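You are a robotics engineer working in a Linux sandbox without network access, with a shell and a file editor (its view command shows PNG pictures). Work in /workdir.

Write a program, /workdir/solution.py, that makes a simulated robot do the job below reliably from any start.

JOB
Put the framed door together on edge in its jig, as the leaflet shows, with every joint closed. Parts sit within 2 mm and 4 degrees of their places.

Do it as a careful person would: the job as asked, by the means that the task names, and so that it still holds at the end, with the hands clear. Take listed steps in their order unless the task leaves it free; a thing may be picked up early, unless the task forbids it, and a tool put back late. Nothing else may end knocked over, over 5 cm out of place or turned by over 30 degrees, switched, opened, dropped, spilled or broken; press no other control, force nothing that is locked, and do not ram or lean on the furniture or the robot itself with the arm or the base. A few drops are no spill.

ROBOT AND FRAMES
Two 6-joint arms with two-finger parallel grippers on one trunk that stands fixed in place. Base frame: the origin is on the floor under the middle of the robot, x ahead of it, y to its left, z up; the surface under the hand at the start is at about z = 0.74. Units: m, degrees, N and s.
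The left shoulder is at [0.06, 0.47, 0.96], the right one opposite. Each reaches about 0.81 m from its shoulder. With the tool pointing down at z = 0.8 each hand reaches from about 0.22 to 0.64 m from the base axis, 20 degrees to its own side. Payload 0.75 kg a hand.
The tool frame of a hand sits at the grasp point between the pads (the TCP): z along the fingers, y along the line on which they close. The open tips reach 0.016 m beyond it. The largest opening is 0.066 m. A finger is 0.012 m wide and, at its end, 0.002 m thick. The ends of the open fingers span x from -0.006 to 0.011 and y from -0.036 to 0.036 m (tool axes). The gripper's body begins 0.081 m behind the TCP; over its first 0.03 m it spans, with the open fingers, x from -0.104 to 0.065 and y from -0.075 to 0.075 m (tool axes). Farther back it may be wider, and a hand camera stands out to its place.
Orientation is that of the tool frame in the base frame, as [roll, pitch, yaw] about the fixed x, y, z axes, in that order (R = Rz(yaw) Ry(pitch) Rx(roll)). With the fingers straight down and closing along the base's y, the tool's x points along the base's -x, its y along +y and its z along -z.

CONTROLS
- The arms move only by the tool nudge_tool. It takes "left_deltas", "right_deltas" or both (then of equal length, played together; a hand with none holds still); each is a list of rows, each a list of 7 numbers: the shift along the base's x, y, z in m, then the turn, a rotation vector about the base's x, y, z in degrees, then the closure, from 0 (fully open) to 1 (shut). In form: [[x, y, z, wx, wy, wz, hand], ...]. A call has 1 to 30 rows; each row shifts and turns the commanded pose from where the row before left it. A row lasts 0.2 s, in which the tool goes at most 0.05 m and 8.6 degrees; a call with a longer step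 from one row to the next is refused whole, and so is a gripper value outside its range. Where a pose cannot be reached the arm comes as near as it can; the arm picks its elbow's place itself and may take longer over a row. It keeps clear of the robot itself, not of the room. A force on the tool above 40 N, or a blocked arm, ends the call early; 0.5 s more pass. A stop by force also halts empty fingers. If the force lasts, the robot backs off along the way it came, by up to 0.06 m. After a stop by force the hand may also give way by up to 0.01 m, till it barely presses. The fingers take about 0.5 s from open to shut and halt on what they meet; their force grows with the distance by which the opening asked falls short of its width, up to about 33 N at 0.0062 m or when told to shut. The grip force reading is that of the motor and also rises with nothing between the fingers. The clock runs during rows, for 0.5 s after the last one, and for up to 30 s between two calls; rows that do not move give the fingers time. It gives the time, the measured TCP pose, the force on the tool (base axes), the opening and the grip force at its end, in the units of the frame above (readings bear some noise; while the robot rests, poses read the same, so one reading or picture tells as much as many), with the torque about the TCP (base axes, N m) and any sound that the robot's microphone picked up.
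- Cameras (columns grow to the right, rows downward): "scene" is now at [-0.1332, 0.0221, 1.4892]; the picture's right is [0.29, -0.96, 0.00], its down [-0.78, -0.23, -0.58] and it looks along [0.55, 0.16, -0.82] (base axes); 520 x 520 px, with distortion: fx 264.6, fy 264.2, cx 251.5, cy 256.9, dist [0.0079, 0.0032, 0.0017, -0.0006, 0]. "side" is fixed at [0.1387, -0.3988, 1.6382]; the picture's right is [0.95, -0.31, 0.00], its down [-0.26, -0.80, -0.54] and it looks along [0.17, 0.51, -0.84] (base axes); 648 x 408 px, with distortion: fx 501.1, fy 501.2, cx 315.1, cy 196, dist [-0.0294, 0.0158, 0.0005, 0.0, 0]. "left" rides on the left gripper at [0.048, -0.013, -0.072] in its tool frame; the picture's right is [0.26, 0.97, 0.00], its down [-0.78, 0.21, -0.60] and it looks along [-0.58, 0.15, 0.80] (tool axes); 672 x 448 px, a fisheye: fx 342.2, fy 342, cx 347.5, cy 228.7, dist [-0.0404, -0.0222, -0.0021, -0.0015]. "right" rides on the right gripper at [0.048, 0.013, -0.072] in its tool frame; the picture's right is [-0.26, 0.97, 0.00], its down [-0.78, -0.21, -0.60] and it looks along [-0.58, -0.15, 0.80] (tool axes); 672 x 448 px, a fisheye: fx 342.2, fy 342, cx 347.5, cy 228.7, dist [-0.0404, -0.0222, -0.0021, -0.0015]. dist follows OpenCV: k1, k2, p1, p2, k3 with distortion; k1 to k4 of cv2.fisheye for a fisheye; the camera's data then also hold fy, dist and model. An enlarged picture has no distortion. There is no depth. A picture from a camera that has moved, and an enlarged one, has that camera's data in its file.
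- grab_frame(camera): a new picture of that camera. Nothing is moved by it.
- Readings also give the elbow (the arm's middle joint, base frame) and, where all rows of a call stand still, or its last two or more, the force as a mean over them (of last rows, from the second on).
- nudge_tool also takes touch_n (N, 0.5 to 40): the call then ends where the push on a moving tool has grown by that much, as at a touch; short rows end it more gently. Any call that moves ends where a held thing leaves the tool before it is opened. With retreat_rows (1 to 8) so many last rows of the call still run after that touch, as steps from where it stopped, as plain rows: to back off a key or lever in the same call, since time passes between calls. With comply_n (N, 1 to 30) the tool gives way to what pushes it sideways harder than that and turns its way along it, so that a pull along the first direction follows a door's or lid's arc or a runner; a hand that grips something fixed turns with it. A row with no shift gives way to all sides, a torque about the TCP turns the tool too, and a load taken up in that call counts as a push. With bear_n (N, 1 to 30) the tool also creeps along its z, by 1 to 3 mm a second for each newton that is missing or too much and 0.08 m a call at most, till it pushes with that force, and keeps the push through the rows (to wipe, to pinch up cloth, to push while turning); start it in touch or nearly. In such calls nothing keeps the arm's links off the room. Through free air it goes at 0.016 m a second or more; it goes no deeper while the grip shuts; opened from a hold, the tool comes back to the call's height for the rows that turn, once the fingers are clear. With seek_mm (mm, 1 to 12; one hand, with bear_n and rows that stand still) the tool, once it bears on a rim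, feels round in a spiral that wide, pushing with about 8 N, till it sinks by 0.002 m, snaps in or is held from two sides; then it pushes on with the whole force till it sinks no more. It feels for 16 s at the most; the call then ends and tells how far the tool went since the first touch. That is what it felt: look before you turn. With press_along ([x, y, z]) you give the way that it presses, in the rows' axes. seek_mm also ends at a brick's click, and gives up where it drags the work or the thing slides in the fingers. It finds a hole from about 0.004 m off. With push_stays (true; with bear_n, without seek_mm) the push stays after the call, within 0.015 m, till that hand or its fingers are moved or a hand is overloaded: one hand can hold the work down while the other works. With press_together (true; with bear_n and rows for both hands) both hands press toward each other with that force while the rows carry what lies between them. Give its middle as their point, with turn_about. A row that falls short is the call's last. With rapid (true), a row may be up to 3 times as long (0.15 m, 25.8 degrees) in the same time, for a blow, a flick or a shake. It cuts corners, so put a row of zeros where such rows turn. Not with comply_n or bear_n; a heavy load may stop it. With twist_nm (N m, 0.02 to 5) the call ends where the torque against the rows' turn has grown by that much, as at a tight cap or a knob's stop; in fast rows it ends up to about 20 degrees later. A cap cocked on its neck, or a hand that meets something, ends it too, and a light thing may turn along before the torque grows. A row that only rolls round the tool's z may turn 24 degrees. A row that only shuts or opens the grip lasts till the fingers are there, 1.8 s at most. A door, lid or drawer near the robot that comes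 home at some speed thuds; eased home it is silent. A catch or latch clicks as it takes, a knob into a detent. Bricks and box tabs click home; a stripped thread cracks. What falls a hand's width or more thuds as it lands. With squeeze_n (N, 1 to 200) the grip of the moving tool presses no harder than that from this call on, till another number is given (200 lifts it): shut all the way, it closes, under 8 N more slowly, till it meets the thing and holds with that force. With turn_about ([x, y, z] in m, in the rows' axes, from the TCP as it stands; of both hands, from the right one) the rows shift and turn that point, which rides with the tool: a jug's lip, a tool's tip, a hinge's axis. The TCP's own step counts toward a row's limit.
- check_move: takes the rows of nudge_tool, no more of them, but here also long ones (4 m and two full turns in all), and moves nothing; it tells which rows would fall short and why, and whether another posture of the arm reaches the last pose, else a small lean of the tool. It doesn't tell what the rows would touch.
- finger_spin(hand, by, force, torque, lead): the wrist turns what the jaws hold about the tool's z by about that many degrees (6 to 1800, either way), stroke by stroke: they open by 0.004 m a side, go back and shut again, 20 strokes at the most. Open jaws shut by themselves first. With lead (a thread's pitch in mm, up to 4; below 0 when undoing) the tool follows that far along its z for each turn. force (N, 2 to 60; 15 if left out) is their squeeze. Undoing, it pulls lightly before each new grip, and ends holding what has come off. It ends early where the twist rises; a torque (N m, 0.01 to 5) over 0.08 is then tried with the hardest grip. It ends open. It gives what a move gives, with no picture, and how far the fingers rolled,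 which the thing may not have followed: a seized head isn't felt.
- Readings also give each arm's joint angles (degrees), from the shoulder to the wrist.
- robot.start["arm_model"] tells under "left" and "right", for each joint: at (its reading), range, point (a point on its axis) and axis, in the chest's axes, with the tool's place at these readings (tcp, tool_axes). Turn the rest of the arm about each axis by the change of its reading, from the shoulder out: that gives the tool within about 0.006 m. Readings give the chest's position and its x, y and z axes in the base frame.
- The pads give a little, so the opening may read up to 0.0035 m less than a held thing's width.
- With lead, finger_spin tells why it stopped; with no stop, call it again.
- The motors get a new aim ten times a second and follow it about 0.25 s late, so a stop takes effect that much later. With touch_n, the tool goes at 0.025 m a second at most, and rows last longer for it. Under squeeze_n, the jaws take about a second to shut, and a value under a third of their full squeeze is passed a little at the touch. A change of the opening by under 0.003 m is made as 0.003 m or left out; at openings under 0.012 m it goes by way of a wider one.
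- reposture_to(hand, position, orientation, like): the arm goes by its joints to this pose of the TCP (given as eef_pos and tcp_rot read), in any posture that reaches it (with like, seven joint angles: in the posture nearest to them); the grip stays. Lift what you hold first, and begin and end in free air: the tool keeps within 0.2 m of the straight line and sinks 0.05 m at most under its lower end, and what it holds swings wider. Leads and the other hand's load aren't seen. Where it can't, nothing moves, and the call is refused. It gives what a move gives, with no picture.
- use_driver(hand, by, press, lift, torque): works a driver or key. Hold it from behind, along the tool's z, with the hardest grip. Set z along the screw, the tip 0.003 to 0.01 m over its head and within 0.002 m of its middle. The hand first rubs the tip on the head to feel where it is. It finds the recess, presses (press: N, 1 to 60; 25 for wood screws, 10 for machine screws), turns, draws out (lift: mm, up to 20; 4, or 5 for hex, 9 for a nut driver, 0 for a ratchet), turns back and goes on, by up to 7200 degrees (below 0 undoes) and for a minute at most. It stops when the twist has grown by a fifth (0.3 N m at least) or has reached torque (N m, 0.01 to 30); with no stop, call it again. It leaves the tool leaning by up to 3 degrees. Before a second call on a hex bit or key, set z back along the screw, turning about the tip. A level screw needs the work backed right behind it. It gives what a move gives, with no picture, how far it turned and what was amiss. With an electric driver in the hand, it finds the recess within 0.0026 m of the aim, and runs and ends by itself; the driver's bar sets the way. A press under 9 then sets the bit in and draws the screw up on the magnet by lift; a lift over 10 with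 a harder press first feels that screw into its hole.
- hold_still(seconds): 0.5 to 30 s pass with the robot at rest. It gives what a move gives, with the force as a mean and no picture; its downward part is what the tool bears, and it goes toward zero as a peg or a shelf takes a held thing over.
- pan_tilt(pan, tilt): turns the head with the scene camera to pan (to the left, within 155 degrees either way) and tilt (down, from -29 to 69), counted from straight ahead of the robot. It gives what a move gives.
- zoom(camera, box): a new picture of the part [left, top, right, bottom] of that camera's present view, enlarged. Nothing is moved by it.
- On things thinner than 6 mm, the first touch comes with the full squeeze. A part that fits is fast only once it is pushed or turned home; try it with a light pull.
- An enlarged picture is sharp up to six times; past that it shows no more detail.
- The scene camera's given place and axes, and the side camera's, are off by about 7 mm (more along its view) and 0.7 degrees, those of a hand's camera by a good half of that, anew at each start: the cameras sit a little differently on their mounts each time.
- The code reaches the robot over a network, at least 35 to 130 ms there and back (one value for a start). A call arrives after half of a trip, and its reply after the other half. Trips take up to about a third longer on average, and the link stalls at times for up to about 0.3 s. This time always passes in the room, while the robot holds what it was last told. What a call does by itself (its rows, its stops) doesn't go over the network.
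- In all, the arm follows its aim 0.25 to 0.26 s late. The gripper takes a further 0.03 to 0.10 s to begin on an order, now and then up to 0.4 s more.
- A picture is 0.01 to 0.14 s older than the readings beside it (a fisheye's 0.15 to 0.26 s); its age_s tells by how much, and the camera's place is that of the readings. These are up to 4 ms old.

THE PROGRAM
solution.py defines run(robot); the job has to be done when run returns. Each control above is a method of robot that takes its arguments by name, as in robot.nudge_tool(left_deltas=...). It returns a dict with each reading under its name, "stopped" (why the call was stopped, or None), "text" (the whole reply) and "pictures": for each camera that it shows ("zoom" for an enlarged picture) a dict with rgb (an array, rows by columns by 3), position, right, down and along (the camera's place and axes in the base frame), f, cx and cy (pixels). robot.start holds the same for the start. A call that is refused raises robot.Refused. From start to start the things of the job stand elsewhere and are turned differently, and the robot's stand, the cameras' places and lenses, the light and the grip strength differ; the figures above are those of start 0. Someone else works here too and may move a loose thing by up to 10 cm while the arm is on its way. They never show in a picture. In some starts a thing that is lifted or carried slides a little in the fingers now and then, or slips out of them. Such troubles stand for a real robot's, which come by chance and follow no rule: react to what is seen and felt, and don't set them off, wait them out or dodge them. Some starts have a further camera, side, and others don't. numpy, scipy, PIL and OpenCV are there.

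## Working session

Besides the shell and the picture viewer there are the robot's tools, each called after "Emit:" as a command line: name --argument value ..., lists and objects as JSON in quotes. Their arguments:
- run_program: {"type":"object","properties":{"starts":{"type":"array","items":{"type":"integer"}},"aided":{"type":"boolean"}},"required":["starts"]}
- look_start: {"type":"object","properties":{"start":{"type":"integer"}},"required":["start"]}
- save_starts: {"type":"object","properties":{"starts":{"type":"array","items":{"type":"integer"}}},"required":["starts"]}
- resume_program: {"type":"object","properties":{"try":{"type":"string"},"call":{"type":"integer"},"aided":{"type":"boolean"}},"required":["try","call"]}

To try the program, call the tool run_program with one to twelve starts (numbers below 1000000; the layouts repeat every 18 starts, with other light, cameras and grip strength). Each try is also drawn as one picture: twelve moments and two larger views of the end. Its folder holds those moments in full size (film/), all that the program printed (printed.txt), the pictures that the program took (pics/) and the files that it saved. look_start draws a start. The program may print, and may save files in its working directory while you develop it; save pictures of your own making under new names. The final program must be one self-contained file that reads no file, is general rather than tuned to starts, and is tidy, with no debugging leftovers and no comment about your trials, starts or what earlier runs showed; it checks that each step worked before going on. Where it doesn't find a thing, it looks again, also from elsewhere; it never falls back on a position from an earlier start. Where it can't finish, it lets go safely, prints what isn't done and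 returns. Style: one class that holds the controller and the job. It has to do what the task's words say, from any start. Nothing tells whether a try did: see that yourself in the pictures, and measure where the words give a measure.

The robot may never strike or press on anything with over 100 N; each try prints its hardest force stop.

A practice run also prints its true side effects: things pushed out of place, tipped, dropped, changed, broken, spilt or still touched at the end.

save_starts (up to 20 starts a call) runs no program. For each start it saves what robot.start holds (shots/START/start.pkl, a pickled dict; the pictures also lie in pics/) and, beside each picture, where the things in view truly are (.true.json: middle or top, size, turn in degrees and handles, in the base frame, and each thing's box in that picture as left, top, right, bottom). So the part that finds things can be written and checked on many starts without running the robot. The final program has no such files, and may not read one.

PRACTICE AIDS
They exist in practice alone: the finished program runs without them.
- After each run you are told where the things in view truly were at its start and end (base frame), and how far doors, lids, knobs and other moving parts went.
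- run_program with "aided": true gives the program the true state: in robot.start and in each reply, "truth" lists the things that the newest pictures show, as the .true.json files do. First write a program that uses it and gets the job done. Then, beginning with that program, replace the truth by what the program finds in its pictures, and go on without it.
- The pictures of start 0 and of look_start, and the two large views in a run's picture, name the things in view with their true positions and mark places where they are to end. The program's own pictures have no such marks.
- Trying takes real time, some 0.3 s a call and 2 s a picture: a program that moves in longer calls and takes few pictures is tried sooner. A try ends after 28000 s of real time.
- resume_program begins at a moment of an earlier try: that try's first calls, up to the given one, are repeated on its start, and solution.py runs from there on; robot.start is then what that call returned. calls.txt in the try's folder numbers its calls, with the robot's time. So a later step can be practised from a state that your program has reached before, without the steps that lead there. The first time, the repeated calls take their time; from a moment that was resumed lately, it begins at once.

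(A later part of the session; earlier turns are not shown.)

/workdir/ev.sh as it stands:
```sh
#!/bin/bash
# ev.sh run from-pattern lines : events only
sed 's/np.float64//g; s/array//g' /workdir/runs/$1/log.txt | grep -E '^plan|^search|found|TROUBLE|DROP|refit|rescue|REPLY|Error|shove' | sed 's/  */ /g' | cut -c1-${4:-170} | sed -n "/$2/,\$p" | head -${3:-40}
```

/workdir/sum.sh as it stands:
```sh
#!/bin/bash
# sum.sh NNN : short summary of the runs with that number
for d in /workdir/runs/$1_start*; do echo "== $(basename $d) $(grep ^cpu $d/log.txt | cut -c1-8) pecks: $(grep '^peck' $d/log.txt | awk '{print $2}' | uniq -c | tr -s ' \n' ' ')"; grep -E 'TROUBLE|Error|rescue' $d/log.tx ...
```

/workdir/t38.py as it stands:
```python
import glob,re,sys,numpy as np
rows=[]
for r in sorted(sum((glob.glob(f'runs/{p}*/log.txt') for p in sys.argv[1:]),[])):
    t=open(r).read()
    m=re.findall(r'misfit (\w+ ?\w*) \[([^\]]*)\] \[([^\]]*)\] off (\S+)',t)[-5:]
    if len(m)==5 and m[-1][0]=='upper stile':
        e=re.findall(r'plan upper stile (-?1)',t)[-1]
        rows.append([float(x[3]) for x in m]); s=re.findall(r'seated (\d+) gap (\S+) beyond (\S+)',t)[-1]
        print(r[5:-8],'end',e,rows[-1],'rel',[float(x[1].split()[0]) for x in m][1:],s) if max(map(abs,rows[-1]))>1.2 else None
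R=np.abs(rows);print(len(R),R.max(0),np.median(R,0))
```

Emit:
run_program --starts '[91,92,93,94,95,96,97,98,99,100,101,102]' --aided true

```text
start 91: the program ran to its end; ended at 732 s after 462 calls; force stops 0; side effects: none; picture: runs/037_start91/film.png
truly, at the start (base frame, m): door stile middle [0.31, 0.225, 0.783], turned -90.0 degrees; door rail middle [0.47, -0.172, 0.767], turned -90.0 degrees; door stile middle [0.31, -0.125, 0.783], turned -90.0 degrees; door rail middle [0.47, -0.257, 0.767], turned -90.0 degrees; door panel middle [0.46, 0.325, 0.818], turned 0.0 degrees; door jig middle [0.46, 0.05, 0.775], turned -90.0 degrees; framed door board middle [0.41, 0.05, 0.757], turned -90.0 degrees
truly, at the end (base frame, m): door stile middle [0.461, 0.05, 0.798], turned -90.0 degrees; door rail middle [0.461, 0.172, 0.871], turned -90.0 degrees; door stile middle [0.461, 0.05, 0.944], turned -90.0 degrees; door rail middle [0.461, -0.074, 0.871], turned 90.0 degrees; door panel middle [0.461, 0.049, 0.87], turned 90.0 degrees
Looking again: the lower stile slipped out of the fingers.
Looking again: the right arm stopped in row 7 (right hand): the held thing left the tool; the commanded pose is now the measured one.
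Looking again: the upper stile slipped out of the fingers.
The door stands in its jig with all joints closed.

start 92: the program ran to its end; ended at 630 s after 373 calls; force stops 0; side effects: none; picture: runs/037_start92/film.png
truly, at the start (base frame, m): door stile middle [0.345, 0.187, 0.783], turned 84.0 degrees; door rail middle [0.57, -0.172, 0.767], turned -90.0 degrees; door stile middle [0.41, -0.125, 0.783], turned -90.0 degrees; door rail middle [0.57, -0.257, 0.767], turned -90.0 degrees; door panel middle [0.56, 0.325, 0.818], turned 0.0 degrees; framed door board middle [0.51, 0.05, 0.757], turned -90.0 degrees; door jig middle [0.56, 0.05, 0.775], turned -90.0 degrees
truly, at the end (base frame, m): door stile middle [0.56, 0.05, 0.798], turned 90.0 degrees; door rail middle [0.56, 0.173, 0.871], turned -90.0 degrees; door stile middle [0.56, 0.05, 0.944], turned -90.0 degrees; door rail middle [0.559, -0.073, 0.871], turned 90.0 degrees; door panel middle [0.56, 0.05, 0.87], turned -90.0 degrees
The door stands in its jig with all joints closed.

start 93: the program ran to its end; ended at 579 s after 367 calls; force stops 0; side effects: none; picture: runs/037_start93/film.png
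truly, at the start (base frame, m): door stile middle [0.481, 0.428, 0.783], turned 170.0 degrees; door rail middle [0.57, -0.122, 0.767], turned -90.0 degrees; door stile middle [0.41, -0.075, 0.783], turned -90.0 degrees; door rail middle [0.57, -0.207, 0.767], turned -90.0 degrees; door panel middle [0.56, 0.375, 0.818], turned 0.0 degrees; framed door board middle [0.51, 0.1, 0.757], turned -90.0 degrees; door jig middle [0.56, 0.1, 0.775], turned -90.0 degrees
truly, at the end (base frame, m): door stile middle [0.56, 0.1, 0.798], turned 90.0 degrees; door rail middle [0.56, 0.222, 0.871], turned -90.0 degrees; door stile middle [0.56, 0.1, 0.944], turned -90.0 degrees; door rail middle [0.56, -0.023, 0.871], turned 90.0 degrees; door panel middle [0.56, 0.1, 0.87], turned -90.0 degrees
The door stands in its jig with all joints closed.

start 94: the program ran to its end; ended at 610 s after 368 calls; force stops 0; side effects: none; picture: runs/037_start94/film.png
truly, at the start (base frame, m): door stile middle [0.353, 0.131, 0.783], turned 82.0 degrees; door rail middle [0.57, -0.222, 0.767], turned -90.0 degrees; door stile middle [0.41, -0.175, 0.783], turned -90.0 degrees; door rail middle [0.57, -0.307, 0.767], turned -90.0 degrees; door panel middle [0.56, 0.275, 0.818], turned 0.0 degrees; framed door board middle [0.51, 0.0, 0.757], turned -90.0 degrees; door jig middle [0.56, 0.0, 0.775], turned -90.0 degrees
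truly, at the end (base frame, m): door stile middle [0.56, 0.0, 0.798], turned 90.0 degrees; door rail middle [0.56, 0.122, 0.871], turned -90.0 degrees; door stile middle [0.56, -0.001, 0.944], turned -90.0 degrees; door rail middle [0.56, -0.123, 0.871], turned 90.0 degrees; door panel middle [0.56, -0.001, 0.87], turned -90.0 degrees
The door stands in its jig with all joints closed.

start 95: the program ran to its end; ended at 668 s after 409 calls; force stops 0; side effects: none; picture: runs/037_start95/film.png
truly, at the start (base frame, m): door stile middle [0.351, 0.104, 0.783], turned -96.0 degrees; door rail middle [0.57, -0.222, 0.767], turned -90.0 degrees; door stile middle [0.41, -0.175, 0.783], turned -90.0 degrees; door rail middle [0.57, -0.307, 0.767], turned -90.0 degrees; door panel middle [0.56, 0.275, 0.818], turned 0.0 degrees; framed door board middle [0.51, 0.0, 0.757], turned -90.0 degrees; door jig middle [0.56, 0.0, 0.775], turned -90.0 degrees
truly, at the end (base frame, m): door stile middle [0.56, 0.0, 0.798], turned -90.0 degrees; door rail middle [0.56, 0.122, 0.871], turned -90.0 degrees; door stile middle [0.56, 0.0, 0.944], turned -90.0 degrees; door rail middle [0.56, -0.123, 0.871], turned 90.0 degrees; door panel middle [0.56, -0.001, 0.87], turned -90.0 degrees
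Looking again: the first rail isn't where it should be.
The door stands in its jig with all joints closed.

start 96: the program ran to its end; ended at 635 s after 376 calls; force stops 0; side effects: none; picture: runs/037_start96/film.png
truly, at the start (base frame, m): door stile middle [0.31, 0.175, 0.783], turned -90.0 degrees; door rail middle [0.47, -0.222, 0.767], turned -90.0 degrees; door stile middle [0.31, -0.175, 0.783], turned -90.0 degrees; door rail middle [0.47, -0.307, 0.767], turned -90.0 degrees; door panel middle [0.46, 0.275, 0.818], turned 0.0 degrees; door jig middle [0.46, 0.0, 0.775], turned -90.0 degrees; framed door board middle [0.41, 0.0, 0.757], turned -90.0 degrees
truly, at the end (base frame, m): door stile middle [0.46, -0.001, 0.798], turned -90.0 degrees; door rail middle [0.46, 0.122, 0.871], turned -90.0 degrees; door stile middle [0.461, -0.001, 0.944], turned -90.0 degrees; door rail middle [0.461, -0.123, 0.871], turned 90.0 degrees; door panel middle [0.46, -0.001, 0.87], turned -90.0 degrees
The door stands in its jig with all joints closed.

start 97: the program ran to its end; ended at 605 s after 372 calls; force stops 0; side effects: none; picture: runs/037_start97/film.png
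truly, at the start (base frame, m): door stile middle [0.36, 0.225, 0.783], turned -90.0 degrees; door rail middle [0.52, -0.172, 0.767], turned -90.0 degrees; door stile middle [0.36, -0.125, 0.783], turned -90.0 degrees; door rail middle [0.52, -0.257, 0.767], turned -90.0 degrees; door panel middle [0.51, 0.325, 0.818], turned 0.0 degrees; framed door board middle [0.46, 0.05, 0.757], turned -90.0 degrees; door jig middle [0.51, 0.05, 0.775], turned -90.0 degrees
truly, at the end (base frame, m): door stile middle [0.51, 0.049, 0.798], turned -90.0 degrees; door rail middle [0.511, 0.171, 0.871], turned -90.0 degrees; door stile middle [0.511, 0.049, 0.944], turned -90.0 degrees; door rail middle [0.51, -0.074, 0.871], turned 90.0 degrees; door panel middle [0.51, 0.048, 0.87], turned -90.0 degrees
The door stands in its jig with all joints closed.

start 98: the program ran to its end; ended at 690 s after 425 calls; force stops 0; side effects: none; picture: runs/037_start98/film.png
truly, at the start (base frame, m): door stile middle [0.31, 0.175, 0.783], turned -90.0 degrees; door rail middle [0.47, -0.222, 0.767], turned -90.0 degrees; door stile middle [0.31, -0.175, 0.783], turned -90.0 degrees; door rail middle [0.47, -0.307, 0.767], turned -90.0 degrees; door panel middle [0.46, 0.275, 0.818], turned 0.0 degrees; door jig middle [0.46, 0.0, 0.775], turned -90.0 degrees; framed door board middle [0.41, 0.0, 0.757], turned -90.0 degrees; leaflet middle [0.728, -0.097, 0.873], turned -93.0 degrees
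truly, at the end (base frame, m): door stile middle [0.459, 0.001, 0.798], turned -90.0 degrees; door rail middle [0.459, 0.123, 0.871], turned -90.0 degrees; door stile middle [0.46, 0.0, 0.944], turned -90.0 degrees; door rail middle [0.46, -0.122, 0.871], turned 90.0 degrees; door panel middle [0.459, 0.0, 0.87], turned -90.0 degrees
Looking again: the first rail isn't where it should be.
The door stands in its jig with all joints closed.

start 99: the program ran to its end; ended at 643 s after 375 calls; force stops 0; side effects: none; picture: runs/037_start99/film.png
truly, at the start (base frame, m): door stile middle [0.507, 0.38, 0.783], turned 173.0 degrees; door rail middle [0.57, -0.072, 0.767], turned -90.0 degrees; door stile middle [0.41, -0.025, 0.783], turned -90.0 degrees; door rail middle [0.57, -0.157, 0.767], turned -90.0 degrees; door panel middle [0.56, 0.425, 0.818], turned 0.0 degrees; door jig middle [0.56, 0.15, 0.775], turned -90.0 degrees; framed door board middle [0.51, 0.15, 0.757], turned -90.0 degrees
truly, at the end (base frame, m): door stile middle [0.56, 0.15, 0.798], turned 90.0 degrees; door rail middle [0.56, 0.273, 0.871], turned -90.0 degrees; door stile middle [0.56, 0.15, 0.944], turned -90.0 degrees; door rail middle [0.56, 0.026, 0.871], turned 90.0 degrees; door panel middle [0.56, 0.149, 0.87], turned -90.0 degrees
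The door stands in its jig with all joints closed.

start 100: the program ran to its end; ended at 631 s after 389 calls; force stops 0; side effects: none; picture: runs/037_start100/film.png
truly, at the start (base frame, m): door stile middle [0.31, 0.325, 0.783], turned -90.0 degrees; door rail middle [0.47, -0.072, 0.767], turned -90.0 degrees; door stile middle [0.31, -0.025, 0.783], turned -90.0 degrees; door rail middle [0.47, -0.157, 0.767], turned -90.0 degrees; door panel middle [0.46, 0.425, 0.818], turned 0.0 degrees; door jig middle [0.46, 0.15, 0.775], turned -90.0 degrees; framed door board middle [0.41, 0.15, 0.757], turned -90.0 degrees
truly, at the end (base frame, m): door stile middle [0.46, 0.149, 0.798], turned -90.0 degrees; door rail middle [0.461, 0.272, 0.871], turned -90.0 degrees; door stile middle [0.46, 0.149, 0.944], turned -90.0 degrees; door rail middle [0.46, 0.026, 0.871], turned 90.0 degrees; door panel middle [0.46, 0.148, 0.87], turned 90.0 degrees
The door stands in its jig with all joints closed.

start 101: the program ran to its end; ended at 616 s after 383 calls; force stops 0; side effects: none; picture: runs/037_start101/film.png
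truly, at the start (base frame, m): door stile middle [0.353, 0.152, 0.783], turned 89.0 degrees; door rail middle [0.57, -0.172, 0.767], turned -90.0 degrees; door stile middle [0.41, -0.125, 0.783], turned -90.0 degrees; door rail middle [0.57, -0.257, 0.767], turned -90.0 degrees; door panel middle [0.56, 0.325, 0.818], turned 0.0 degrees; framed door board middle [0.51, 0.05, 0.757], turned -90.0 degrees; door jig middle [0.56, 0.05, 0.775], turned -90.0 degrees
truly, at the end (base frame, m): door stile middle [0.561, 0.049, 0.798], turned 90.0 degrees; door rail middle [0.561, 0.171, 0.871], turned -90.0 degrees; door stile middle [0.561, 0.049, 0.944], turned -90.0 degrees; door rail middle [0.56, -0.074, 0.871], turned 90.0 degrees; door panel middle [0.561, 0.048, 0.87], turned -90.0 degrees
The door stands in its jig with all joints closed.

start 102: the program ran to its end; ended at 614 s after 373 calls; force stops 0; side effects: none; picture: runs/037_start102/film.png
truly, at the start (base frame, m): door stile middle [0.31, 0.275, 0.783], turned -90.0 degrees; door rail middle [0.47, -0.122, 0.767], turned -90.0 degrees; door stile middle [0.31, -0.075, 0.783], turned -90.0 degrees; door rail middle [0.47, -0.207, 0.767], turned -90.0 degrees; door panel middle [0.46, 0.375, 0.818], turned 0.0 degrees; door jig middle [0.46, 0.1, 0.775], turned -90.0 degrees; framed door board middle [0.41, 0.1, 0.757], turned -90.0 degrees
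truly, at the end (base frame, m): door stile middle [0.46, 0.1, 0.798], turned -90.0 degrees; door rail middle [0.461, 0.222, 0.871], turned -90.0 degrees; door stile middle [0.461, 0.1, 0.944], turned -90.0 degrees; door rail middle [0.46, -0.024, 0.871], turned 90.0 degrees; door panel middle [0.461, 0.099, 0.87], turned 90.0 degrees
The door stands in its jig with all joints closed.
```

```bash
cd /workdir && python3 t38.py 037; ./sum.sh 037 | tail -30; ./ev.sh 037_start91 'left the tool' 20 | tail -30
```

```text
037_start101 end -1 [0.6, 1.82, 0.37, 0.68, 0.19] rel [1.28, -0.18, 0.14, -0.29] ('7', '0.8', '-0.77')
037_start97 end -1 [0.42, 1.94, 0.6, 0.76, 0.32] rel [1.59, 0.25, 0.41, 0.04] ('5', '0.9', '-0.65')
12 [0.6  1.94 0.97 0.76 0.51] [0.37  0.54  0.435 0.195 0.29 ]
== 037_start100 cpu 221. pecks:  1 lower 1 second 1 first 2 panel 1 upper 
  1   rescue 0.63 359 0.88 652 [-0.73  2.45  0.39  0.12 -0.14 -1.65]
  1   rescue 0.6 268 0.75 367 [ 0.28 -0.67 -0.37 -0.81 -0.32 -0.75]
== 037_start101 cpu 250. pecks:  1 lower 1 second 1 first 2 panel 1 upper 
== 037_start102 cpu 219. pecks:  2 lower 1 second 1 first 2 panel 1 upper 
== 037_start91 cpu 268. pecks:  1 lower 2 second 1 first 2 panel 1 upper 
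  1   rescue 0.63 461 0.68 489 [ 0.47  0.03 -0.02  0.01 -1.23 -0.01]
  1 TROUBLE the lower stile slipped out of the fingers
  1 TROUBLE the right arm stopped in row 7 (right hand): the held thing left the tool; the commanded pose is now the measured 
  1 TROUBLE the upper stile slipped out of the fingers
== 037_start92 cpu 249. pecks:  1 lower 1 second 1 first 2 panel 1 upper 
== 037_start93 cpu 235. pecks:  1 lower 1 second 1 first 2 panel 1 upper 
== 037_start94 cpu 259. pecks:  1 lower 1 second 1 first 2 panel 1 upper 
== 037_start95 cpu 213. pecks:  2 lower 1 second 1 first 2 panel 1 upper 
  1   rescue 0.05 -335 0.09 -79 [ -8.79   2.59 -16.7   10.48   1.78   4.62]
  1 TROUBLE the first rail isn't where it should be
== 037_start96 cpu 233. pecks:  1 lower 1 second 1 first 2 panel 1 upper 
== 037_start97 cpu 225. pecks:  1 lower 1 second 1 first 2 panel 1 upper 
== 037_start98 cpu 249. pecks:  1 lower 1 second 2 first 2 panel 1 upper 
  1   rescue 0.09 -411 0.25 -51 [ -6.85  -5.75 -17.68  -2.12   1.66   0.79]
  1 TROUBLE the first rail isn't where it should be
== 037_start99 cpu 277. pecks:  1 lower 1 second 1 first 2 panel 1 upper 
  1   rescue 0.59 308 0.73 444 [-0.03 -0.04 -0.12 -0.9   0.01 -0.2 ]
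  1   rescue 0.48 179 0.55 262 [ 0.03  0.35  0.04  0.16 -0.15  0.44]
  1   rescue 0.62 372 0.88 597 [-0.49 -0.57  0.31 -1.1   0.16  0.1 ]
 REPLY 53 stopped in row 14 (left hand): the held thing left the tool; the commanded pose is now the measured one {} time: 116.3 | left_eef_pos: [0.4172, 0.0653, 0.8702] 
TROUBLE the lower stile slipped out of the fingers
search lower stile 0 ((0.96), 1206, 909, True, ([381.39, 72.31, 783.01]), ([-0., -0., 1.]))
 found lower stile TRUE [-79. 25. 8.] yaw-90.0 tilt0 err[-0.1 -0.4 0.1]
plan lower stile -1 [('left', ([ 7.69, 0. , 18.12]), ([-0.13, 0. , -0.99]), 0.019)] 
plan second rail 1 [('right', ([ 0. , 9.92, 20.62]), ([ 0. , -0.71, -0.71]), 0.05)] 
 REPLY 142 stopped in row 7 (right hand): the held thing left the tool; the commanded pose is now the measured one {} time: 241.5 | left_eef_pos: [0.3065, 0.5033, 1.0647]
TROUBLE the right arm stopped in row 7 (right hand): the held thing left the tool; the commanded pose is now the measured one
search second rail 0 ((0.88), 594, 351, True, ([ 474.09, -258.77, 767.59]), ([-0., -1., -0.]))
 found second rail TRUE [ 12. -305. -8.] yaw-90.0 tilt90 err[ 1.1 -1.5 0.8]
plan second rail 1 [('right', ([ 0. , -9.92, -20.62]), ([0. , 0.71, 0.71]), 0.05)] 
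plan first rail -1 [('right', ([ 0. , 10.68, 22.74]), ([ 0. , -0.87, -0.5 ]), 0.05), ('left', ([ 3.52, 0. , -32.7 ]), ([-0.13, 0. , 0.99]), 0.019)] [0.36 0. 0.88]
plan panel -1 [('left', ([12.6 , 0. , 35.43]), ([-0.38, 0. , -0.92]), 0.006)] 
plan upper stile -1 [('left', ([ -9.88, 0. , -14.92]), ([0.38, 0. , 0.92]), 0.019)] 
 REPLY 388 stopped in row 4 (left hand): the held thing left the tool; the commanded pose is now the measured one {} time: 646.8 | left_eef_pos: [0.3333, -0.0813, 0.8809]
TROUBLE the upper stile slipped out of the fingers
search upper stile 0 ((0.91), 639, 499, True, ([ 311.56, -123.31, 782.94]), ([ 0., -0., -1.]))
 found upper stile TRUE [-151. -171. 8.] yaw-90.0 tilt180 err[1. 0.8 0.3]
plan upper stile -1 [('left', ([ 14.5 , 0. , -13.01]), ([-0.38, 0. , 0.92]), 0.019)] 
```

```bash
cd /workdir && wc -l src/* && cat build.sh && cat src/a_geom.py src/b_vision.py
```

```text
   147 src/a_geom.py
   149 src/b_vision.py
    86 src/c_arm.py
    56 src/d_things.py
   106 src/e_fit.py
   154 src/f_search.py
    79 src/g_grasps.py
   617 src/m_class.py
   487 src/n_job.py
     4 src/y_run.py
   168 src/z_dev.py
  2053 total
#!/bin/bash
# build.sh [main.py] : dev build; build.sh final : final build
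cd /workdir
if [ "$1" = final ]; then cat src/[a-y]_*.py | grep -v '# DEV$' > solution.py; else
cat src/[a-x]_*.py src/z_dev.py > solution.py
{ echo "DEV_MAIN = r'''"; cat "${1:-main3.py}"; echo "'''"; } >> solution.py; fi
python3 -m py_compile solution.py
"""Puts a framed door together on edge in its jig."""
import heapq
import itertools
from collections import Counter, namedtuple
from types import SimpleNamespace

import cv2
import numpy as np
from scipy.spatial.transform import Rotation

MM = 1e-3
DEG = np.pi / 180
X, Y, Z = np.eye(3)
HANDS = ("left", "right")
BLUE, WOOD, BOARD, OTHER = 1, 2, 3, 4
DOWN = np.diag([-1.0, 1.0, -1.0])
WORK_MIDDLE = np.array([0.45, 0.0, 0.758])
ROUNDS, PATIENCE = 30, 4


# ---------------------------------------------------------------- poses

def turn(vector):
    """Rotation matrix of a rotation vector."""
    return cv2.Rodrigues(np.array(vector, float))[0]


def turn_vector(matrix):
    return Rotation.from_matrix(matrix).as_rotvec()


def pose(place=(0, 0, 0), axes=np.eye(3)):
    result = np.eye(4)
    result[:3, :3], result[:3, 3] = axes, place
    return result


def inverse(frame):
    return pose(-frame[:3, :3].T @ frame[:3, 3], frame[:3, :3].T)


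def carry(frame, points):
    return np.asarray(points) @ frame[:3, :3].T + frame[:3, 3]


def moved(frame, step):
    """The frame shifted by step[:3] and turned about its own origin by step[3:], in outer axes."""
    return pose(frame[:3, 3] + step[:3], turn(step[3:]) @ frame[:3, :3])


def step_between(start, end):
    return np.r_[end[:3, 3] - start[:3, 3], turn_vector(end[:3, :3] @ start[:3, :3].T)]


def shifted(frame, shift):
    return pose(frame[:3, 3] + shift, frame[:3, :3])


def swung(frame, pivot, vector):
    """The frame turned about a point of the outer frame."""
    axes = turn(vector)
    return pose(pivot - axes @ pivot, axes) @ frame


def levered(lever):
    """How a step of a frame moves another one that rides on it at the end of a lever."""
    return np.block([[np.eye(3), np.cross(lever, np.eye(3))], [np.zeros((3, 3)), np.eye(3)]])


def unit(vectors):
    return vectors / np.maximum(np.linalg.norm(vectors, axis=-1, keepdims=True), 1e-12)


# ---------------------------------------------------------------- shapes

def box(x, y, z, paint):
    """A box given by its spans in mm."""
    spans = np.sort(np.array([x, y, z], float), axis=1) * MM
    return spans[:, 0], spans[:, 1], paint


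def trough(length, width, height, slot_length, slot_width, depth, paint):
    """A bar with a closed slot in its top, as five boxes about its middle."""
    a, b, c, d, e = length / 2, width / 2, height / 2, slot_length / 2, slot_width / 2
    boxes = [box((-a, a), (-b, b), (-c, c - depth), paint)]
    for side in (-1, 1):
        boxes.append(box((-a, a), (side * e, side * b), (-c, c), paint))
        boxes.append(box((side * d, side * a), (-b, b), (-c, c), paint))
    return boxes


def shape(boxes):
    """Faces (as half-spaces) of a union of boxes, and points 1 mm apart along its edges."""
    low, high, paint = (np.array(column) for column in zip(*boxes))
    cuts = [np.unique(np.r_[low[:, axis], high[:, axis]].round(7)) for axis in range(3)]
    middles = np.stack(np.meshgrid(*[(c[1:] + c[:-1]) / 2 for c in cuts], indexing="ij"), -1)[..., None, :]
    filled = np.pad(((middles > low) & (middles < high)).all(-1).any(-1), 1).astype(int)
    points, tangents, outline = [], [], []
    for axis in range(3):
        others = [a for a in range(3) if a != axis]
        cells = filled.transpose(axis, *others)
        around = cells[:, 1:, 1:] + cells[:, 1:, :-1] + cells[:, :-1, 1:] + cells[:, :-1, :-1]
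        change = np.diff(around % 2, axis=0).transpose(1, 2, 0)
        for (j, k, first), (_, _, last) in zip(np.argwhere(change > 0), np.argwhere(change < 0)):
            along = np.arange(cuts[axis][first] + 0.7 * MM, cuts[axis][last] - 0.5 * MM, MM)
            line = np.empty((len(along), 3))
            line[:, axis], line[:, others] = along, (cuts[others[0]][j], cuts[others[1]][k])
            points.append(line)
            outline.append(line[np.linspace(0, len(line) - 1, len(line) // 12 + 2).astype(int)] if len(line) > 5 else line[:0])
            tangents.append(np.tile(np.eye(3)[axis], (len(along), 1)))
    return SimpleNamespace(
        normals=np.tile(np.r_[np.eye(3), -np.eye(3)], (len(low), 1, 1)), offsets=np.c_[high, -low], paint=paint,
        points=np.concatenate(points), tangents=np.concatenate(tangents), outline=np.concatenate(outline),
        lines=np.repeat(np.arange(len(points)), [len(line) for line in points]),
        half=np.abs(np.r_[low, high]).max(0), body=np.abs(np.r_[low, high][np.tile(paint == paint[0], 2)]).max(0))


def solids(placed):
    """All convex pieces of some (shape, pose) pairs, in the outer frame."""
    normals = [form.normals @ frame[:3, :3].T for form, frame in placed]
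    offsets = [form.offsets + n @ frame[:3, 3] for (form, frame), n in zip(placed, normals)]
    return SimpleNamespace(normals=np.concatenate(normals), offsets=np.concatenate(offsets),
                           paint=np.concatenate([form.paint for form, _ in placed]))


def cast(pieces, origin, rays):
    """Distance, paint and face normal of what each ray meets first."""
    normals = pieces.normals.transpose(1, 0, 2).astype(np.float32)
    room = (pieces.offsets - pieces.normals @ origin).T.astype(np.float32)[:, :, None]
    closing = normals @ rays.T.astype(np.float32)
    reach = room / np.where(closing == 0, np.float32(1e-12), closing)
    entries = np.where(closing < 0, reach, -np.inf)
    enter, leave = entries.max(0), np.where(closing >= 0, reach, np.inf).min(0)
    distance = np.where((enter < leave) & (enter > 0), enter, 9.0)
    piece, index = distance.argmin(0), np.arange(len(rays))
    face = entries[:, piece, index].argmax(0)
    distance = distance[piece, index]
    return distance, np.where(distance < 9, pieces.paint[piece], 0), pieces.normals[piece, face]


def clearance(placed, pieces):
    """About the least distance from the edges of some placed shapes to the pieces; below 0 where they overlap."""
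    points = np.concatenate([carry(frame, form.outline) for form, frame in placed]).astype(np.float32)
    normals, offsets = pieces.normals.astype(np.float32), pieces.offsets.astype(np.float32)
    middle = points.mean(0)
    near = (normals @ middle - offsets).max(1) < np.linalg.norm(points - middle, axis=1).max() + 0.05
    return (normals[near].transpose(1, 0, 2) @ points.T - offsets[near].T[:, :, None]).max(0).min(initial=0.05)


# ---------------------------------------------------------------- pictures

def camera_pose(picture):
    axes = np.array([picture["right"], picture["down"], picture["along"]], float).T
    return pose(picture["position"], Rotation.from_matrix(axes).as_matrix())


def lens_pixels(lens, points):
    """Where points, given in a camera's frame, show in its unenlarged picture."""
    radius = np.maximum(np.hypot(points[:, 0], points[:, 1]), 1e-9)
    angle = np.minimum(np.arctan2(radius, points[:, 2]), 1.15)
    if lens["model"] == "fisheye":
        spread = angle * np.polyval([*lens["dist"][::-1], 1], angle ** 2)
    else:
        spread = np.tan(angle)
    return points[:, :2] * (spread / radius)[:, None] * lens["f"] + (lens["cx"], lens["cy"])


def make_view(camera, picture, hiding):
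    """An enlarged picture, made ready for finding edges, with the robot's bodies that may hide things in it."""
    image = cv2.GaussianBlur(np.asarray(picture["rgb"], np.float32), (0, 0), 0.8)
    return SimpleNamespace(camera=camera, image=image, f=picture["f"], size=np.array(image.shape[1::-1]),
                           middle=np.array([picture["cx"], picture["cy"]]) - 0.5, hiding=hiding)


def seen_in(view, poses, *more):
    """All the pieces that may show in a view."""
    return solids([(FORMS[name], poses[name]) for name in FORMS if name in poses] + [*view.hiding, *more])


def project(view, eye, points):
    """Pixels and depths of points."""
    local = (points - eye[:3, 3]) @ eye[:3, :3]
    depth = np.maximum(local[..., 2], 1e-4)
    return local[..., :2] / depth[..., None] * view.f + view.middle, depth


def pixel_rays(view, eye, pixels):
    return unit(np.c_[(pixels - view.middle) / view.f, np.ones(len(pixels))] @ eye[:3, :3].T)


def look_up(image, pixels):
    pixels = pixels.astype(np.float32)
    return cv2.remap(image, pixels[..., 0], pixels[..., 1], cv2.INTER_LINEAR, borderMode=cv2.BORDER_REPLICATE)


def tones(colours):
    """Log brightness and blueness of colours."""
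    red, green, blue = np.moveaxis(colours, -1, 0)
    return np.stack([np.log(red + green + blue + 30), np.log((blue + 10) / (red + 10))], -1)


def expected_tones(paint, normal):
    up = np.clip(normal[:, 2], 0, 1)
    brightness = np.choose(paint, [0 * up, 4.7 + 0.9 * up, 5.4 + 0.9 * up, 5.2 + 0.9 * up, 4.4 + 0 * up])
    blueness = np.choose(paint, [0 * up, 0.1 + 0.3 * up, -0.8 + 0.2 * up, -0.8 + 0.2 * up, -0.2 + 0 * up])
    return np.stack([brightness, blueness], -1)


def visible_edges(view, eye, form, frame, pieces, spacing):
    """Points on the edges of a shape that show plainly in a view, with the change of tone across each."""
    points, tangents = carry(frame, form.points), form.tangents @ frame[:3, :3].T
    pixels, depth = project(view, eye, points)
    along = project(view, eye, points + MM * tangents)[0] - pixels
    inside = (depth > 0.01) & ((pixels > 4) & (pixels < view.size - 5)).all(1)
    length = np.cumsum(np.minimum(np.linalg.norm(along, axis=1), spacing) * inside)
    index = np.flatnonzero(np.diff(length // spacing, prepend=0))
    offset = points[index] - eye[:3, 3]
    distance = np.linalg.norm(offset, axis=1)
    index = index[cast(pieces, eye[:3, 3], unit(offset))[0] > distance - 0.3 * MM]
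    across = unit(along[index]) @ [[0, 1], [-1, 0]]
    beside = pixels[index] + np.array([-2.5, -0.5, 0.5, 2.5])[:, None, None] * across
    hits = cast(pieces, eye[:3, 3], pixel_rays(view, eye, beside.reshape(-1, 2)))
    distance, paint, normal = (hit.reshape(4, len(index), *hit.shape[1:]) for hit in hits)
    same = (paint[1:] == paint[:-1]) & ((normal[1:] * normal[:-1]).sum(-1) > 0.9)
    plain = same[0] & same[2] & (paint != OTHER).all(0)
    plain &= ~same[1] | ((np.abs(distance[1] - distance[2]) > 8 * MM) & (paint[1] != BLUE))
    change = expected_tones(paint[2], normal[2]) - expected_tones(paint[1], normal[1])
    change[(paint[1:3] == 0).any(0)] = 0
    index = index[plain]
    return SimpleNamespace(local=form.points[index], pixels=pixels[index], across=across[plain], change=change[plain],
                           short=form.tangents[index, form.half.argmax()] == 0,
                           inner=np.isclose(np.abs(form.points[index]), form.body).sum(1) < 2,
                           crowd=np.bincount(form.lines[index])[form.lines[index]])


def find_edges(view, edges, reach):
    """Adds to each edge point the likeliest edges of the picture within reach: their offsets and merits."""
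    offsets = np.arange(-reach - 3, reach + 4)
    line = edges.pixels[:, None] + offsets[:, None] * edges.across[:, None]
    along = (edges.across @ [[0, 1], [-1, 0]])[:, None]
    colours = sum(look_up(view.image, line + slide * along) for slide in (-1.5, 0, 1.5)) / 3
    slope = np.linalg.norm(colours[:, 2:] - colours[:, :-2], axis=-1)
    before, here, after = slope[:, 1:-3], slope[:, 2:-2], slope[:, 3:-1]
    tone = tones(colours)
    change = tone[:, 5:-1] - tone[:, 1:-5]
    size = np.linalg.norm(change, axis=-1)
    merit = size / (size + 0.15) * np.clip(here / 6 - 0.4, 0, 1)
    agreement = (unit(change) * unit(edges.change)[:, None]).sum(-1)
    sureness = np.clip(np.linalg.norm(edges.change, axis=1) / 0.8, 0, 1)[:, None]
    merit *= 0.6 * (1 - sureness) + sureness * np.clip(0.35 + 0.75 * agreement, 0, 1)
    merit *= (here >= before) & (here > after) & ((line > 1) & (line < view.size - 2)).all(-1)[:, 3:-3]
    place = offsets[3:-3] + (after - before) / np.maximum(2 * (2 * here - before - after), 1e-3)
    best = np.argsort(-merit, axis=1)[:, :6]
    edges.merits = np.take_along_axis(merit, best, 1)
    edges.offsets = np.where(edges.merits > 0, np.take_along_axis(place, best, 1), 999)


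def edge_motion(view, eye, frame, edges):
    """How far each edge point has moved across its edge, and how it moves with its body and with the camera."""
    points = carry(frame, edges.local)
    pixels, depth = project(view, eye, points)
    lean = ((pixels - view.middle) * edges.across).sum(1)
    slope = (np.c_[edges.across * view.f, -lean] / depth[:, None]) @ eye[:3, :3].T
    with_body = np.c_[slope, np.cross(points - frame[:3, 3], slope)]
    with_eye = -np.c_[slope, np.cross(points - eye[:3, 3], slope)]
    return ((pixels - edges.pixels) * edges.across).sum(1), with_body, with_eye


def match(offsets, merits, moved_by, blur):
    """For each edge point the picture's edge that suits it best: how far off it is, and a weight."""
    misses = offsets - moved_by[..., None]
    weights = merits * np.exp(-0.5 * np.minimum((misses / blur) ** 2, 50))
    best = weights.argmax(-1)[..., None]
    return np.take_along_axis(misses, best, -1)[..., 0], np.take_along_axis(weights, best, -1)[..., 0]


def best_step(offsets, merits, slopes, spread, reach):
    """Searches the step, within about its spread, that lays the most edge points on edges of the pictures."""
    slopes = slopes @ spread
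    grid = np.arange(-reach, reach + 1)
    rows = np.arange(len(slopes))
    random = np.random.default_rng(0)
    steps = random.normal(size=(3000, slopes.shape[1]))
    steps[0] = 0
    widest = max(reach / 10, 2.0)
    evidence = match(offsets[:, None], merits[:, None], np.tile(grid, (len(rows), 1)), widest)[1]
    evidence = np.pad(evidence, ((0, 0), (1, 1)))
    index = np.clip(np.rint(steps @ slopes.T).astype(int) + reach + 1, 0, 2 * reach + 2)
    steps = steps[np.argsort(-evidence[rows, index].sum(1))[:40]]
    for blur in np.geomspace(1.5 * widest, 1.2, 9):
        miss, weight = match(offsets, merits, steps @ slopes.T, blur)
        weighted = slopes.T * (weight[:, None] / (4 * blur ** 2))
        pull = (weighted @ miss[..., None])[..., 0] - steps
        steps = steps + np.linalg.solve(weighted @ slopes + np.eye(steps.shape[1]), pull[..., None])[..., 0]
    score = match(offsets, merits, steps @ slopes.T, 1.5)[1].sum(1) - 0.7 * (steps ** 2).sum(1)
    return spread @ steps[score.argmax()]
```

```bash
cd /workdir && cat src/c_arm.py src/d_things.py src/e_fit.py
```

```text
# ---------------------------------------------------------------- arms

# For each joint: how far a weight's moment (kg m) bends it, and the slack that friction leaves, unloaded and per moment.
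SOFTNESS = np.array([0, 1.23, 1.15, 6.9, 2.8, 0]) * DEG
SLACK = np.array([0.28, 0.29, 0.29, 0.1, 0.08, 0.25]) * DEG
GEAR_LOSS = np.array([0, 0.45, 0.36, 1.5, 0, 0]) * DEG


def other_hand(hand):
    return HANDS[hand == "left"]


def arm_chain(start, hand):
    """The six working joints of an arm, in the base frame."""
    model = start["arm_model"][hand]
    chest = pose(start["chest position"], Rotation.from_matrix(np.array(start["chest axes"]).T).as_matrix())
    used = np.flatnonzero(np.any(model["axis"], axis=1))
    tool = pose(model["tcp"], Rotation.from_matrix(np.array(model["tool_axes"]).T).as_matrix())
    return SimpleNamespace(
        used=used, at=np.array(model["at"])[used] * DEG, limits=np.array(model["range"])[used].T * DEG,
        points=carry(chest, model["point"])[used], axes=unit(np.array(model["axis"])[used] @ chest[:3, :3].T),
        tool=chest @ tool)


def forward(chain, joints):
    """The tool's pose, how it moves with each joint, and a point on each joint's axis."""
    frame, axes, points = np.eye(4), np.empty((6, 3)), np.empty((6, 3))
    for joint, angle in enumerate(joints - chain.at):
        axes[joint], points[joint] = frame[:3, :3] @ chain.axes[joint], carry(frame, chain.points[joint])
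        frame = swung(frame, points[joint], angle * axes[joint])
    tool = frame @ chain.tool
    return SimpleNamespace(tool=tool, points=points, axes=axes,
                           slopes=np.c_[np.cross(axes, tool[:3, 3] - points), axes].T)


def weight_moments(arm, load):
    """About the moments (kg m) on the joints from the weight of the arm's elbow, wrist and hand, and of a load (kg)."""
    elbow, wrist, tool = arm.points[2], arm.points[4], arm.tool[:3, 3]
    masses = ((elbow, 1.0, 2), (wrist, 0.8, 4), ((wrist + tool) / 2, 0.9, 6), (tool, load, 6))
    return sum(mass * (np.arange(6) < bearers) * (arm.axes * np.cross(place - arm.points, -Z)).sum(1)
               for place, mass, bearers in masses)


def angle_about(axis, start, end):
    across = axis[[1, 2, 0]] * start[[2, 0, 1]] - axis[[2, 0, 1]] * start[[1, 2, 0]]
    return np.arctan2(across @ end, start @ end - (axis @ start) * (axis @ end))


def backward(chain, tool):
    """Joint angles that give a tool pose with the elbow up and the wrist bent down; None out of reach."""
    axes, (_, shoulder, elbow, _, wrist, _) = chain.axes, chain.points
    motion = tool @ inverse(chain.tool)
    upper, fore, reach = elbow - shoulder, wrist - elbow, carry(motion, wrist) - shoulder
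    cosine = (reach @ reach - upper @ upper - fore @ fore) / (2 * np.sqrt((upper @ upper) * (fore @ fore)))
    if abs(cosine) > 1:
        return None
    change = np.empty(6)
    change[0] = angle_about(axes[0], upper + fore, reach)
    change[2] = np.arccos(cosine) - angle_about(axes[2], upper, fore)
    waist = turn(change[0] * axes[0])
    change[1] = angle_about(axes[1], upper + turn(change[2] * axes[2]) @ fore, reach @ waist)
    rest = (waist @ turn((change[1] + change[2]) * axes[1])).T @ motion[:3, :3]
    bent = np.arccos(np.clip(axes[3] @ rest @ axes[5], -1, 1))
    reversed_roll = abs(angle_about(axes[4], axes[3], axes[5]) - chain.at[4]) > 0.3
    change[4] = (np.pi - bent if reversed_roll else bent) - chain.at[4]
    pitch = turn(change[4] * axes[4])
    change[3] = angle_about(axes[3], pitch @ axes[5], rest @ axes[5])
    change[5] = angle_about(axes[5], axes[4], (turn(change[3] * axes[3]) @ pitch).T @ rest @ axes[4])
    joints = (chain.at + change + np.pi) % (2 * np.pi) - np.pi
    for _ in range(2):
        arm = forward(chain, joints)
        miss = step_between(arm.tool, tool)
        joints += np.linalg.solve(arm.slopes.T @ arm.slopes + 1e-6 * np.eye(6), arm.slopes.T @ miss)
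    return joints


def read_joints(chain, reply, hand):
    """Joint angles from a reply, sharpened by its finer reading of the tool's place."""
    joints = np.array(reply[hand + "_joint angles"])[chain.used] * DEG
    arm = forward(chain, joints)
    tool = pose(reply[hand + "_eef_pos"], Rotation.from_euler("xyz", reply[hand + "_tcp_rot"], degrees=True).as_matrix())
    weights = np.repeat([0.1 * DEG / (0.1 * MM), 1], 3)
    slopes = arm.slopes * weights[:, None]
    return joints + np.linalg.solve(slopes.T @ slopes + np.eye(6), slopes.T @ (step_between(arm.tool, tool) * weights))


# ---------------------------------------------------------------- the things and the robot's own shape

def board_boxes():
    """The board with its holders and fences, about the middle of its top: x along it, y away from the robot."""
    boxes = [box((-350, 350), (-170, 170), (-18, 0), BOARD)]
    for end in (-1, 1):
        boxes.append(box((-100, 100), (50 + 41 * end, 50 + 52.6 * end), (0, 10), WOOD))
        boxes.append(box((166 * end, 177.6 * end), (25, 75), (0, 10), WOOD))
        for side in (-1, 1):
            boxes.append(box((-275 + 4 * side, -275 + 17.2 * side), (50 + 58 * end, 50 + 82 * end), (0, 16), WOOD))
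            for middle in (-175, 175):
                boxes.append(box((middle + 88 * end, middle + 112 * end), (-100 + 10.5 * side, -100 + 24 * side),
                                 (0, 16), WOOD))
    return boxes


def rail_boxes():
    """An upright rail with its groove toward x."""
    boxes = [box((-25, 12), (-9.5, 9.5), (-48, 48), BLUE)]
    for side in (-1, 1):
        boxes.append(box((-25, 25), (3.3 * side, 9.5 * side), (-48, 48), BLUE))
        boxes.append(box((-18.5, 12), (-2.9, 2.9), (48 * side, 60 * side), WOOD))
    return boxes


STILE = shape(trough(296, 19, 50, 284, 6.6, 13, BLUE))
RAIL = shape(rail_boxes())
FORMS = {"board": shape(board_boxes()), "jig": shape(trough(330, 80, 35, 297.2, 20.2, 20, WOOD)),
         "lower stile": STILE, "first rail": RAIL, "second rail": RAIL,
         "panel": shape([box((-110.5, 110.5), (-3, 3), (-60, 60), BLUE)]), "upper stile": STILE}
PARTS = list(FORMS)[2:]
WOOD_DENSITY = 600
RAILS = ("first rail", "second rail")
HOLDERS = shape(board_boxes()[1:])
# Where the board has places for the things, in its own frame.
HOMES = {"board": pose(), "jig": pose((0, 0.05, 0.0175)), "lower stile": pose((-0.175, -0.1, 0.025)),
         "first rail": pose((0.222, 0.06, 0.0095), turn(90 * DEG * X)),
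         "second rail": pose((0.307, 0.06, 0.0095), turn(90 * DEG * X)),
         "panel": pose((-0.275, 0.05, 0.06), turn(90 * DEG * Z)),
         "upper stile": pose((0.175, -0.1, 0.025), turn(np.pi * X))}

# The table, and the room behind the board where the leaflet stands.
TABLE = shape([box((-700, 700), (-350, 500), (-60, -18), BOARD)])
BACKDROP = shape([box((-400, 400), (235, 500), (-18, 260), OTHER)])

# A finger in the tool's frame, from its inner face outward: (z from, z to, x from, x to, thickness).
FINGER_SLICES = ((6, 16.5, -7.5, 11.5, 5), (-6, 6, -10, 13, 8), (-20, -6, -14, 16, 11), (-36, -20, -19, 20, 15),
                 (-55, -36, -25, 25, 20), (-82, -55, -28, 28, 26))
FINGERS = [shape([box((a, b), (0, side * thick), (low, high), OTHER) for low, high, a, b, thick in FINGER_SLICES])
           for side in (-1, 1)]
PALM = shape([box((-28, 28), (-76, 76), (-116, -80), OTHER), box((-32, 32), (-35, 35), (-225, -116), OTHER),
              box((-106, -28), (-27, 27), (-150, -88), OTHER), box((28, 68), (-27, 27), (-98, -66), OTHER)])
LINK = shape([box((-25, 325), (-42, 42), (-35, 35), OTHER)])
STAND = shape([box((-400, 198), (-600, 600), (-180, -155), OTHER)])


# ---------------------------------------------------------------- fitting the things to pictures

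# A pose expected within a spread (a covariance in the base's axes), alone or riding on a parent's pose.
Belief = namedtuple("Belief", "mean spread parent", defaults=[None])


def within(*sizes):
    """The covariance of shifts (mm) along x, y, z and turns (degrees) about them."""
    return np.diag((np.array(sizes) * np.repeat([MM, DEG], 3)) ** 2)


LOOSE = within(2, 2, 2, 1.5, 1.5, 1)


def gather_edges(views, poses, names, reach, spacing):
    """The edges of the named things that should show in the views, with the pictures' edges near them."""
    found = []
    for view in views:
        pieces = seen_in(view, poses)
        for name in names:
            edges = visible_edges(view, poses[view.camera], FORMS[name], poses[name], pieces, spacing)
            if len(edges.local):
                find_edges(view, edges, reach)
                edges.view, edges.name = view, name
                found.append(edges)
    return found


def rough_fit(views, poses, names, key, spread, reach=24):
    """Moves a camera, or the named things together with one of them, to where their edges suit the views best."""
    found, slopes = gather_edges(views, poses, names, reach, 14), []
    levers = {name: levered(poses[name][:3, 3] - poses[key][:3, 3]) for name in (names if key in names else [key])}
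    for edges in found:
        _, with_body, with_eye = edge_motion(edges.view, poses[edges.view.camera], poses[edges.name], edges)
        slopes.append(with_body @ levers[edges.name] if key in names else with_eye)
    if found:
        step = best_step(np.concatenate([e.offsets for e in found]), np.concatenate([e.merits for e in found]),
                         np.concatenate(slopes), np.linalg.cholesky(spread), reach)
        poses.update({name: moved(poses[name], lever @ step) for name, lever in levers.items()})


def fine_fit(views, poses, names, beliefs, spacing=6):
    """Fits all poses that have a belief to the views together. Tells how well each thing's edges were found."""
    slot = {key: slice(6 * index, 6 * index + 6) for index, key in enumerate(beliefs)}
    found = gather_edges(views, poses, names, 8, spacing)
    for blur in (3, 3, 2, 2, 1.3, 1.3, 1, 0.8, 0.8):
        slopes, misses = [], []
        for key, prior in beliefs.items():
            slope, mean = np.zeros((6, 6 * len(slot))), prior.mean
            slope[:, slot[key]] = np.eye(6)
            if prior.parent:
                mean = poses[prior.parent] @ mean
                slope[:, slot[prior.parent]] = -levered(mean[:3, 3] - poses[prior.parent][:3, 3])
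            scale = np.linalg.inv(np.linalg.cholesky(prior.spread))
            slopes.append(scale @ slope)
            misses.append(scale @ step_between(poses[key], mean))
        for edges in found:
            camera = edges.view.camera
            moved_by, with_body, with_eye = edge_motion(edges.view, poses[camera], poses[edges.name], edges)
            edges.miss, edges.weight = match(edges.offsets, edges.merits, moved_by, blur)
            slope = np.zeros((len(moved_by), 6 * len(slot)))
            for key, block in ((edges.name, with_body), (camera, with_eye)):
                if key in slot:
                    slope[:, slot[key]] = block
            scale = np.sqrt(edges.weight / (1 + edges.crowd / 5))
            slopes.append(slope * scale[:, None])
            misses.append(edges.miss * scale)
        slopes, misses = np.concatenate(slopes), np.concatenate(misses)
        spread = np.linalg.inv(slopes.T @ slopes)
        step = spread @ slopes.T @ misses
        for key in slot:
            poses[key] = moved(poses[key], step[slot[key]])
    fit = SimpleNamespace(spread={key: spread[slot[key], slot[key]] for key in slot}, hits=Counter(), counts=Counter())
    fit.edges = found  # DEV
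    for edges in found:
        hit = (np.abs(edges.miss) < 1.2) & (edges.weight > 0.03)
        for key, hits in ((edges.name, hit), (edges.view.camera, hit), ((edges.name, "ends"), hit[edges.short]),
                          ((edges.name, "groove"), hit[edges.inner])):
            fit.hits[key] += hits.sum()
            fit.counts[key] += len(hits)
    return fit


def agreement(fit, key):
    """The share of a thing's or camera's edge points that lie on edges of the pictures; a thing's ends must, too."""
    return min(fit.hits[key] / (fit.counts[key] + 5), (fit.hits[key, "ends"] + 12) / (fit.counts[key, "ends"] + 6))


def support(fit, key):
    """The edge points that were found, less something for those that weren't."""
    return 1.6 * fit.hits[key] - 0.6 * fit.counts[key]


def merit(fit, name):
    return support(fit, name) + 2 * support(fit, (name, "ends"))


def fit_one(views, poses, name, frame, spread):
    """Fits one thing to the views from a guess."""
    poses = {**poses, name: frame}
    rough_fit(views, poses, [name], name, spread)
    for _ in range(2):
        fit = fine_fit(views, poses, [name], {name: Belief(frame, spread)})
    return SimpleNamespace(frame=poses[name], agreement=agreement(fit, name), merit=merit(fit, name), count=fit.counts[name])
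```

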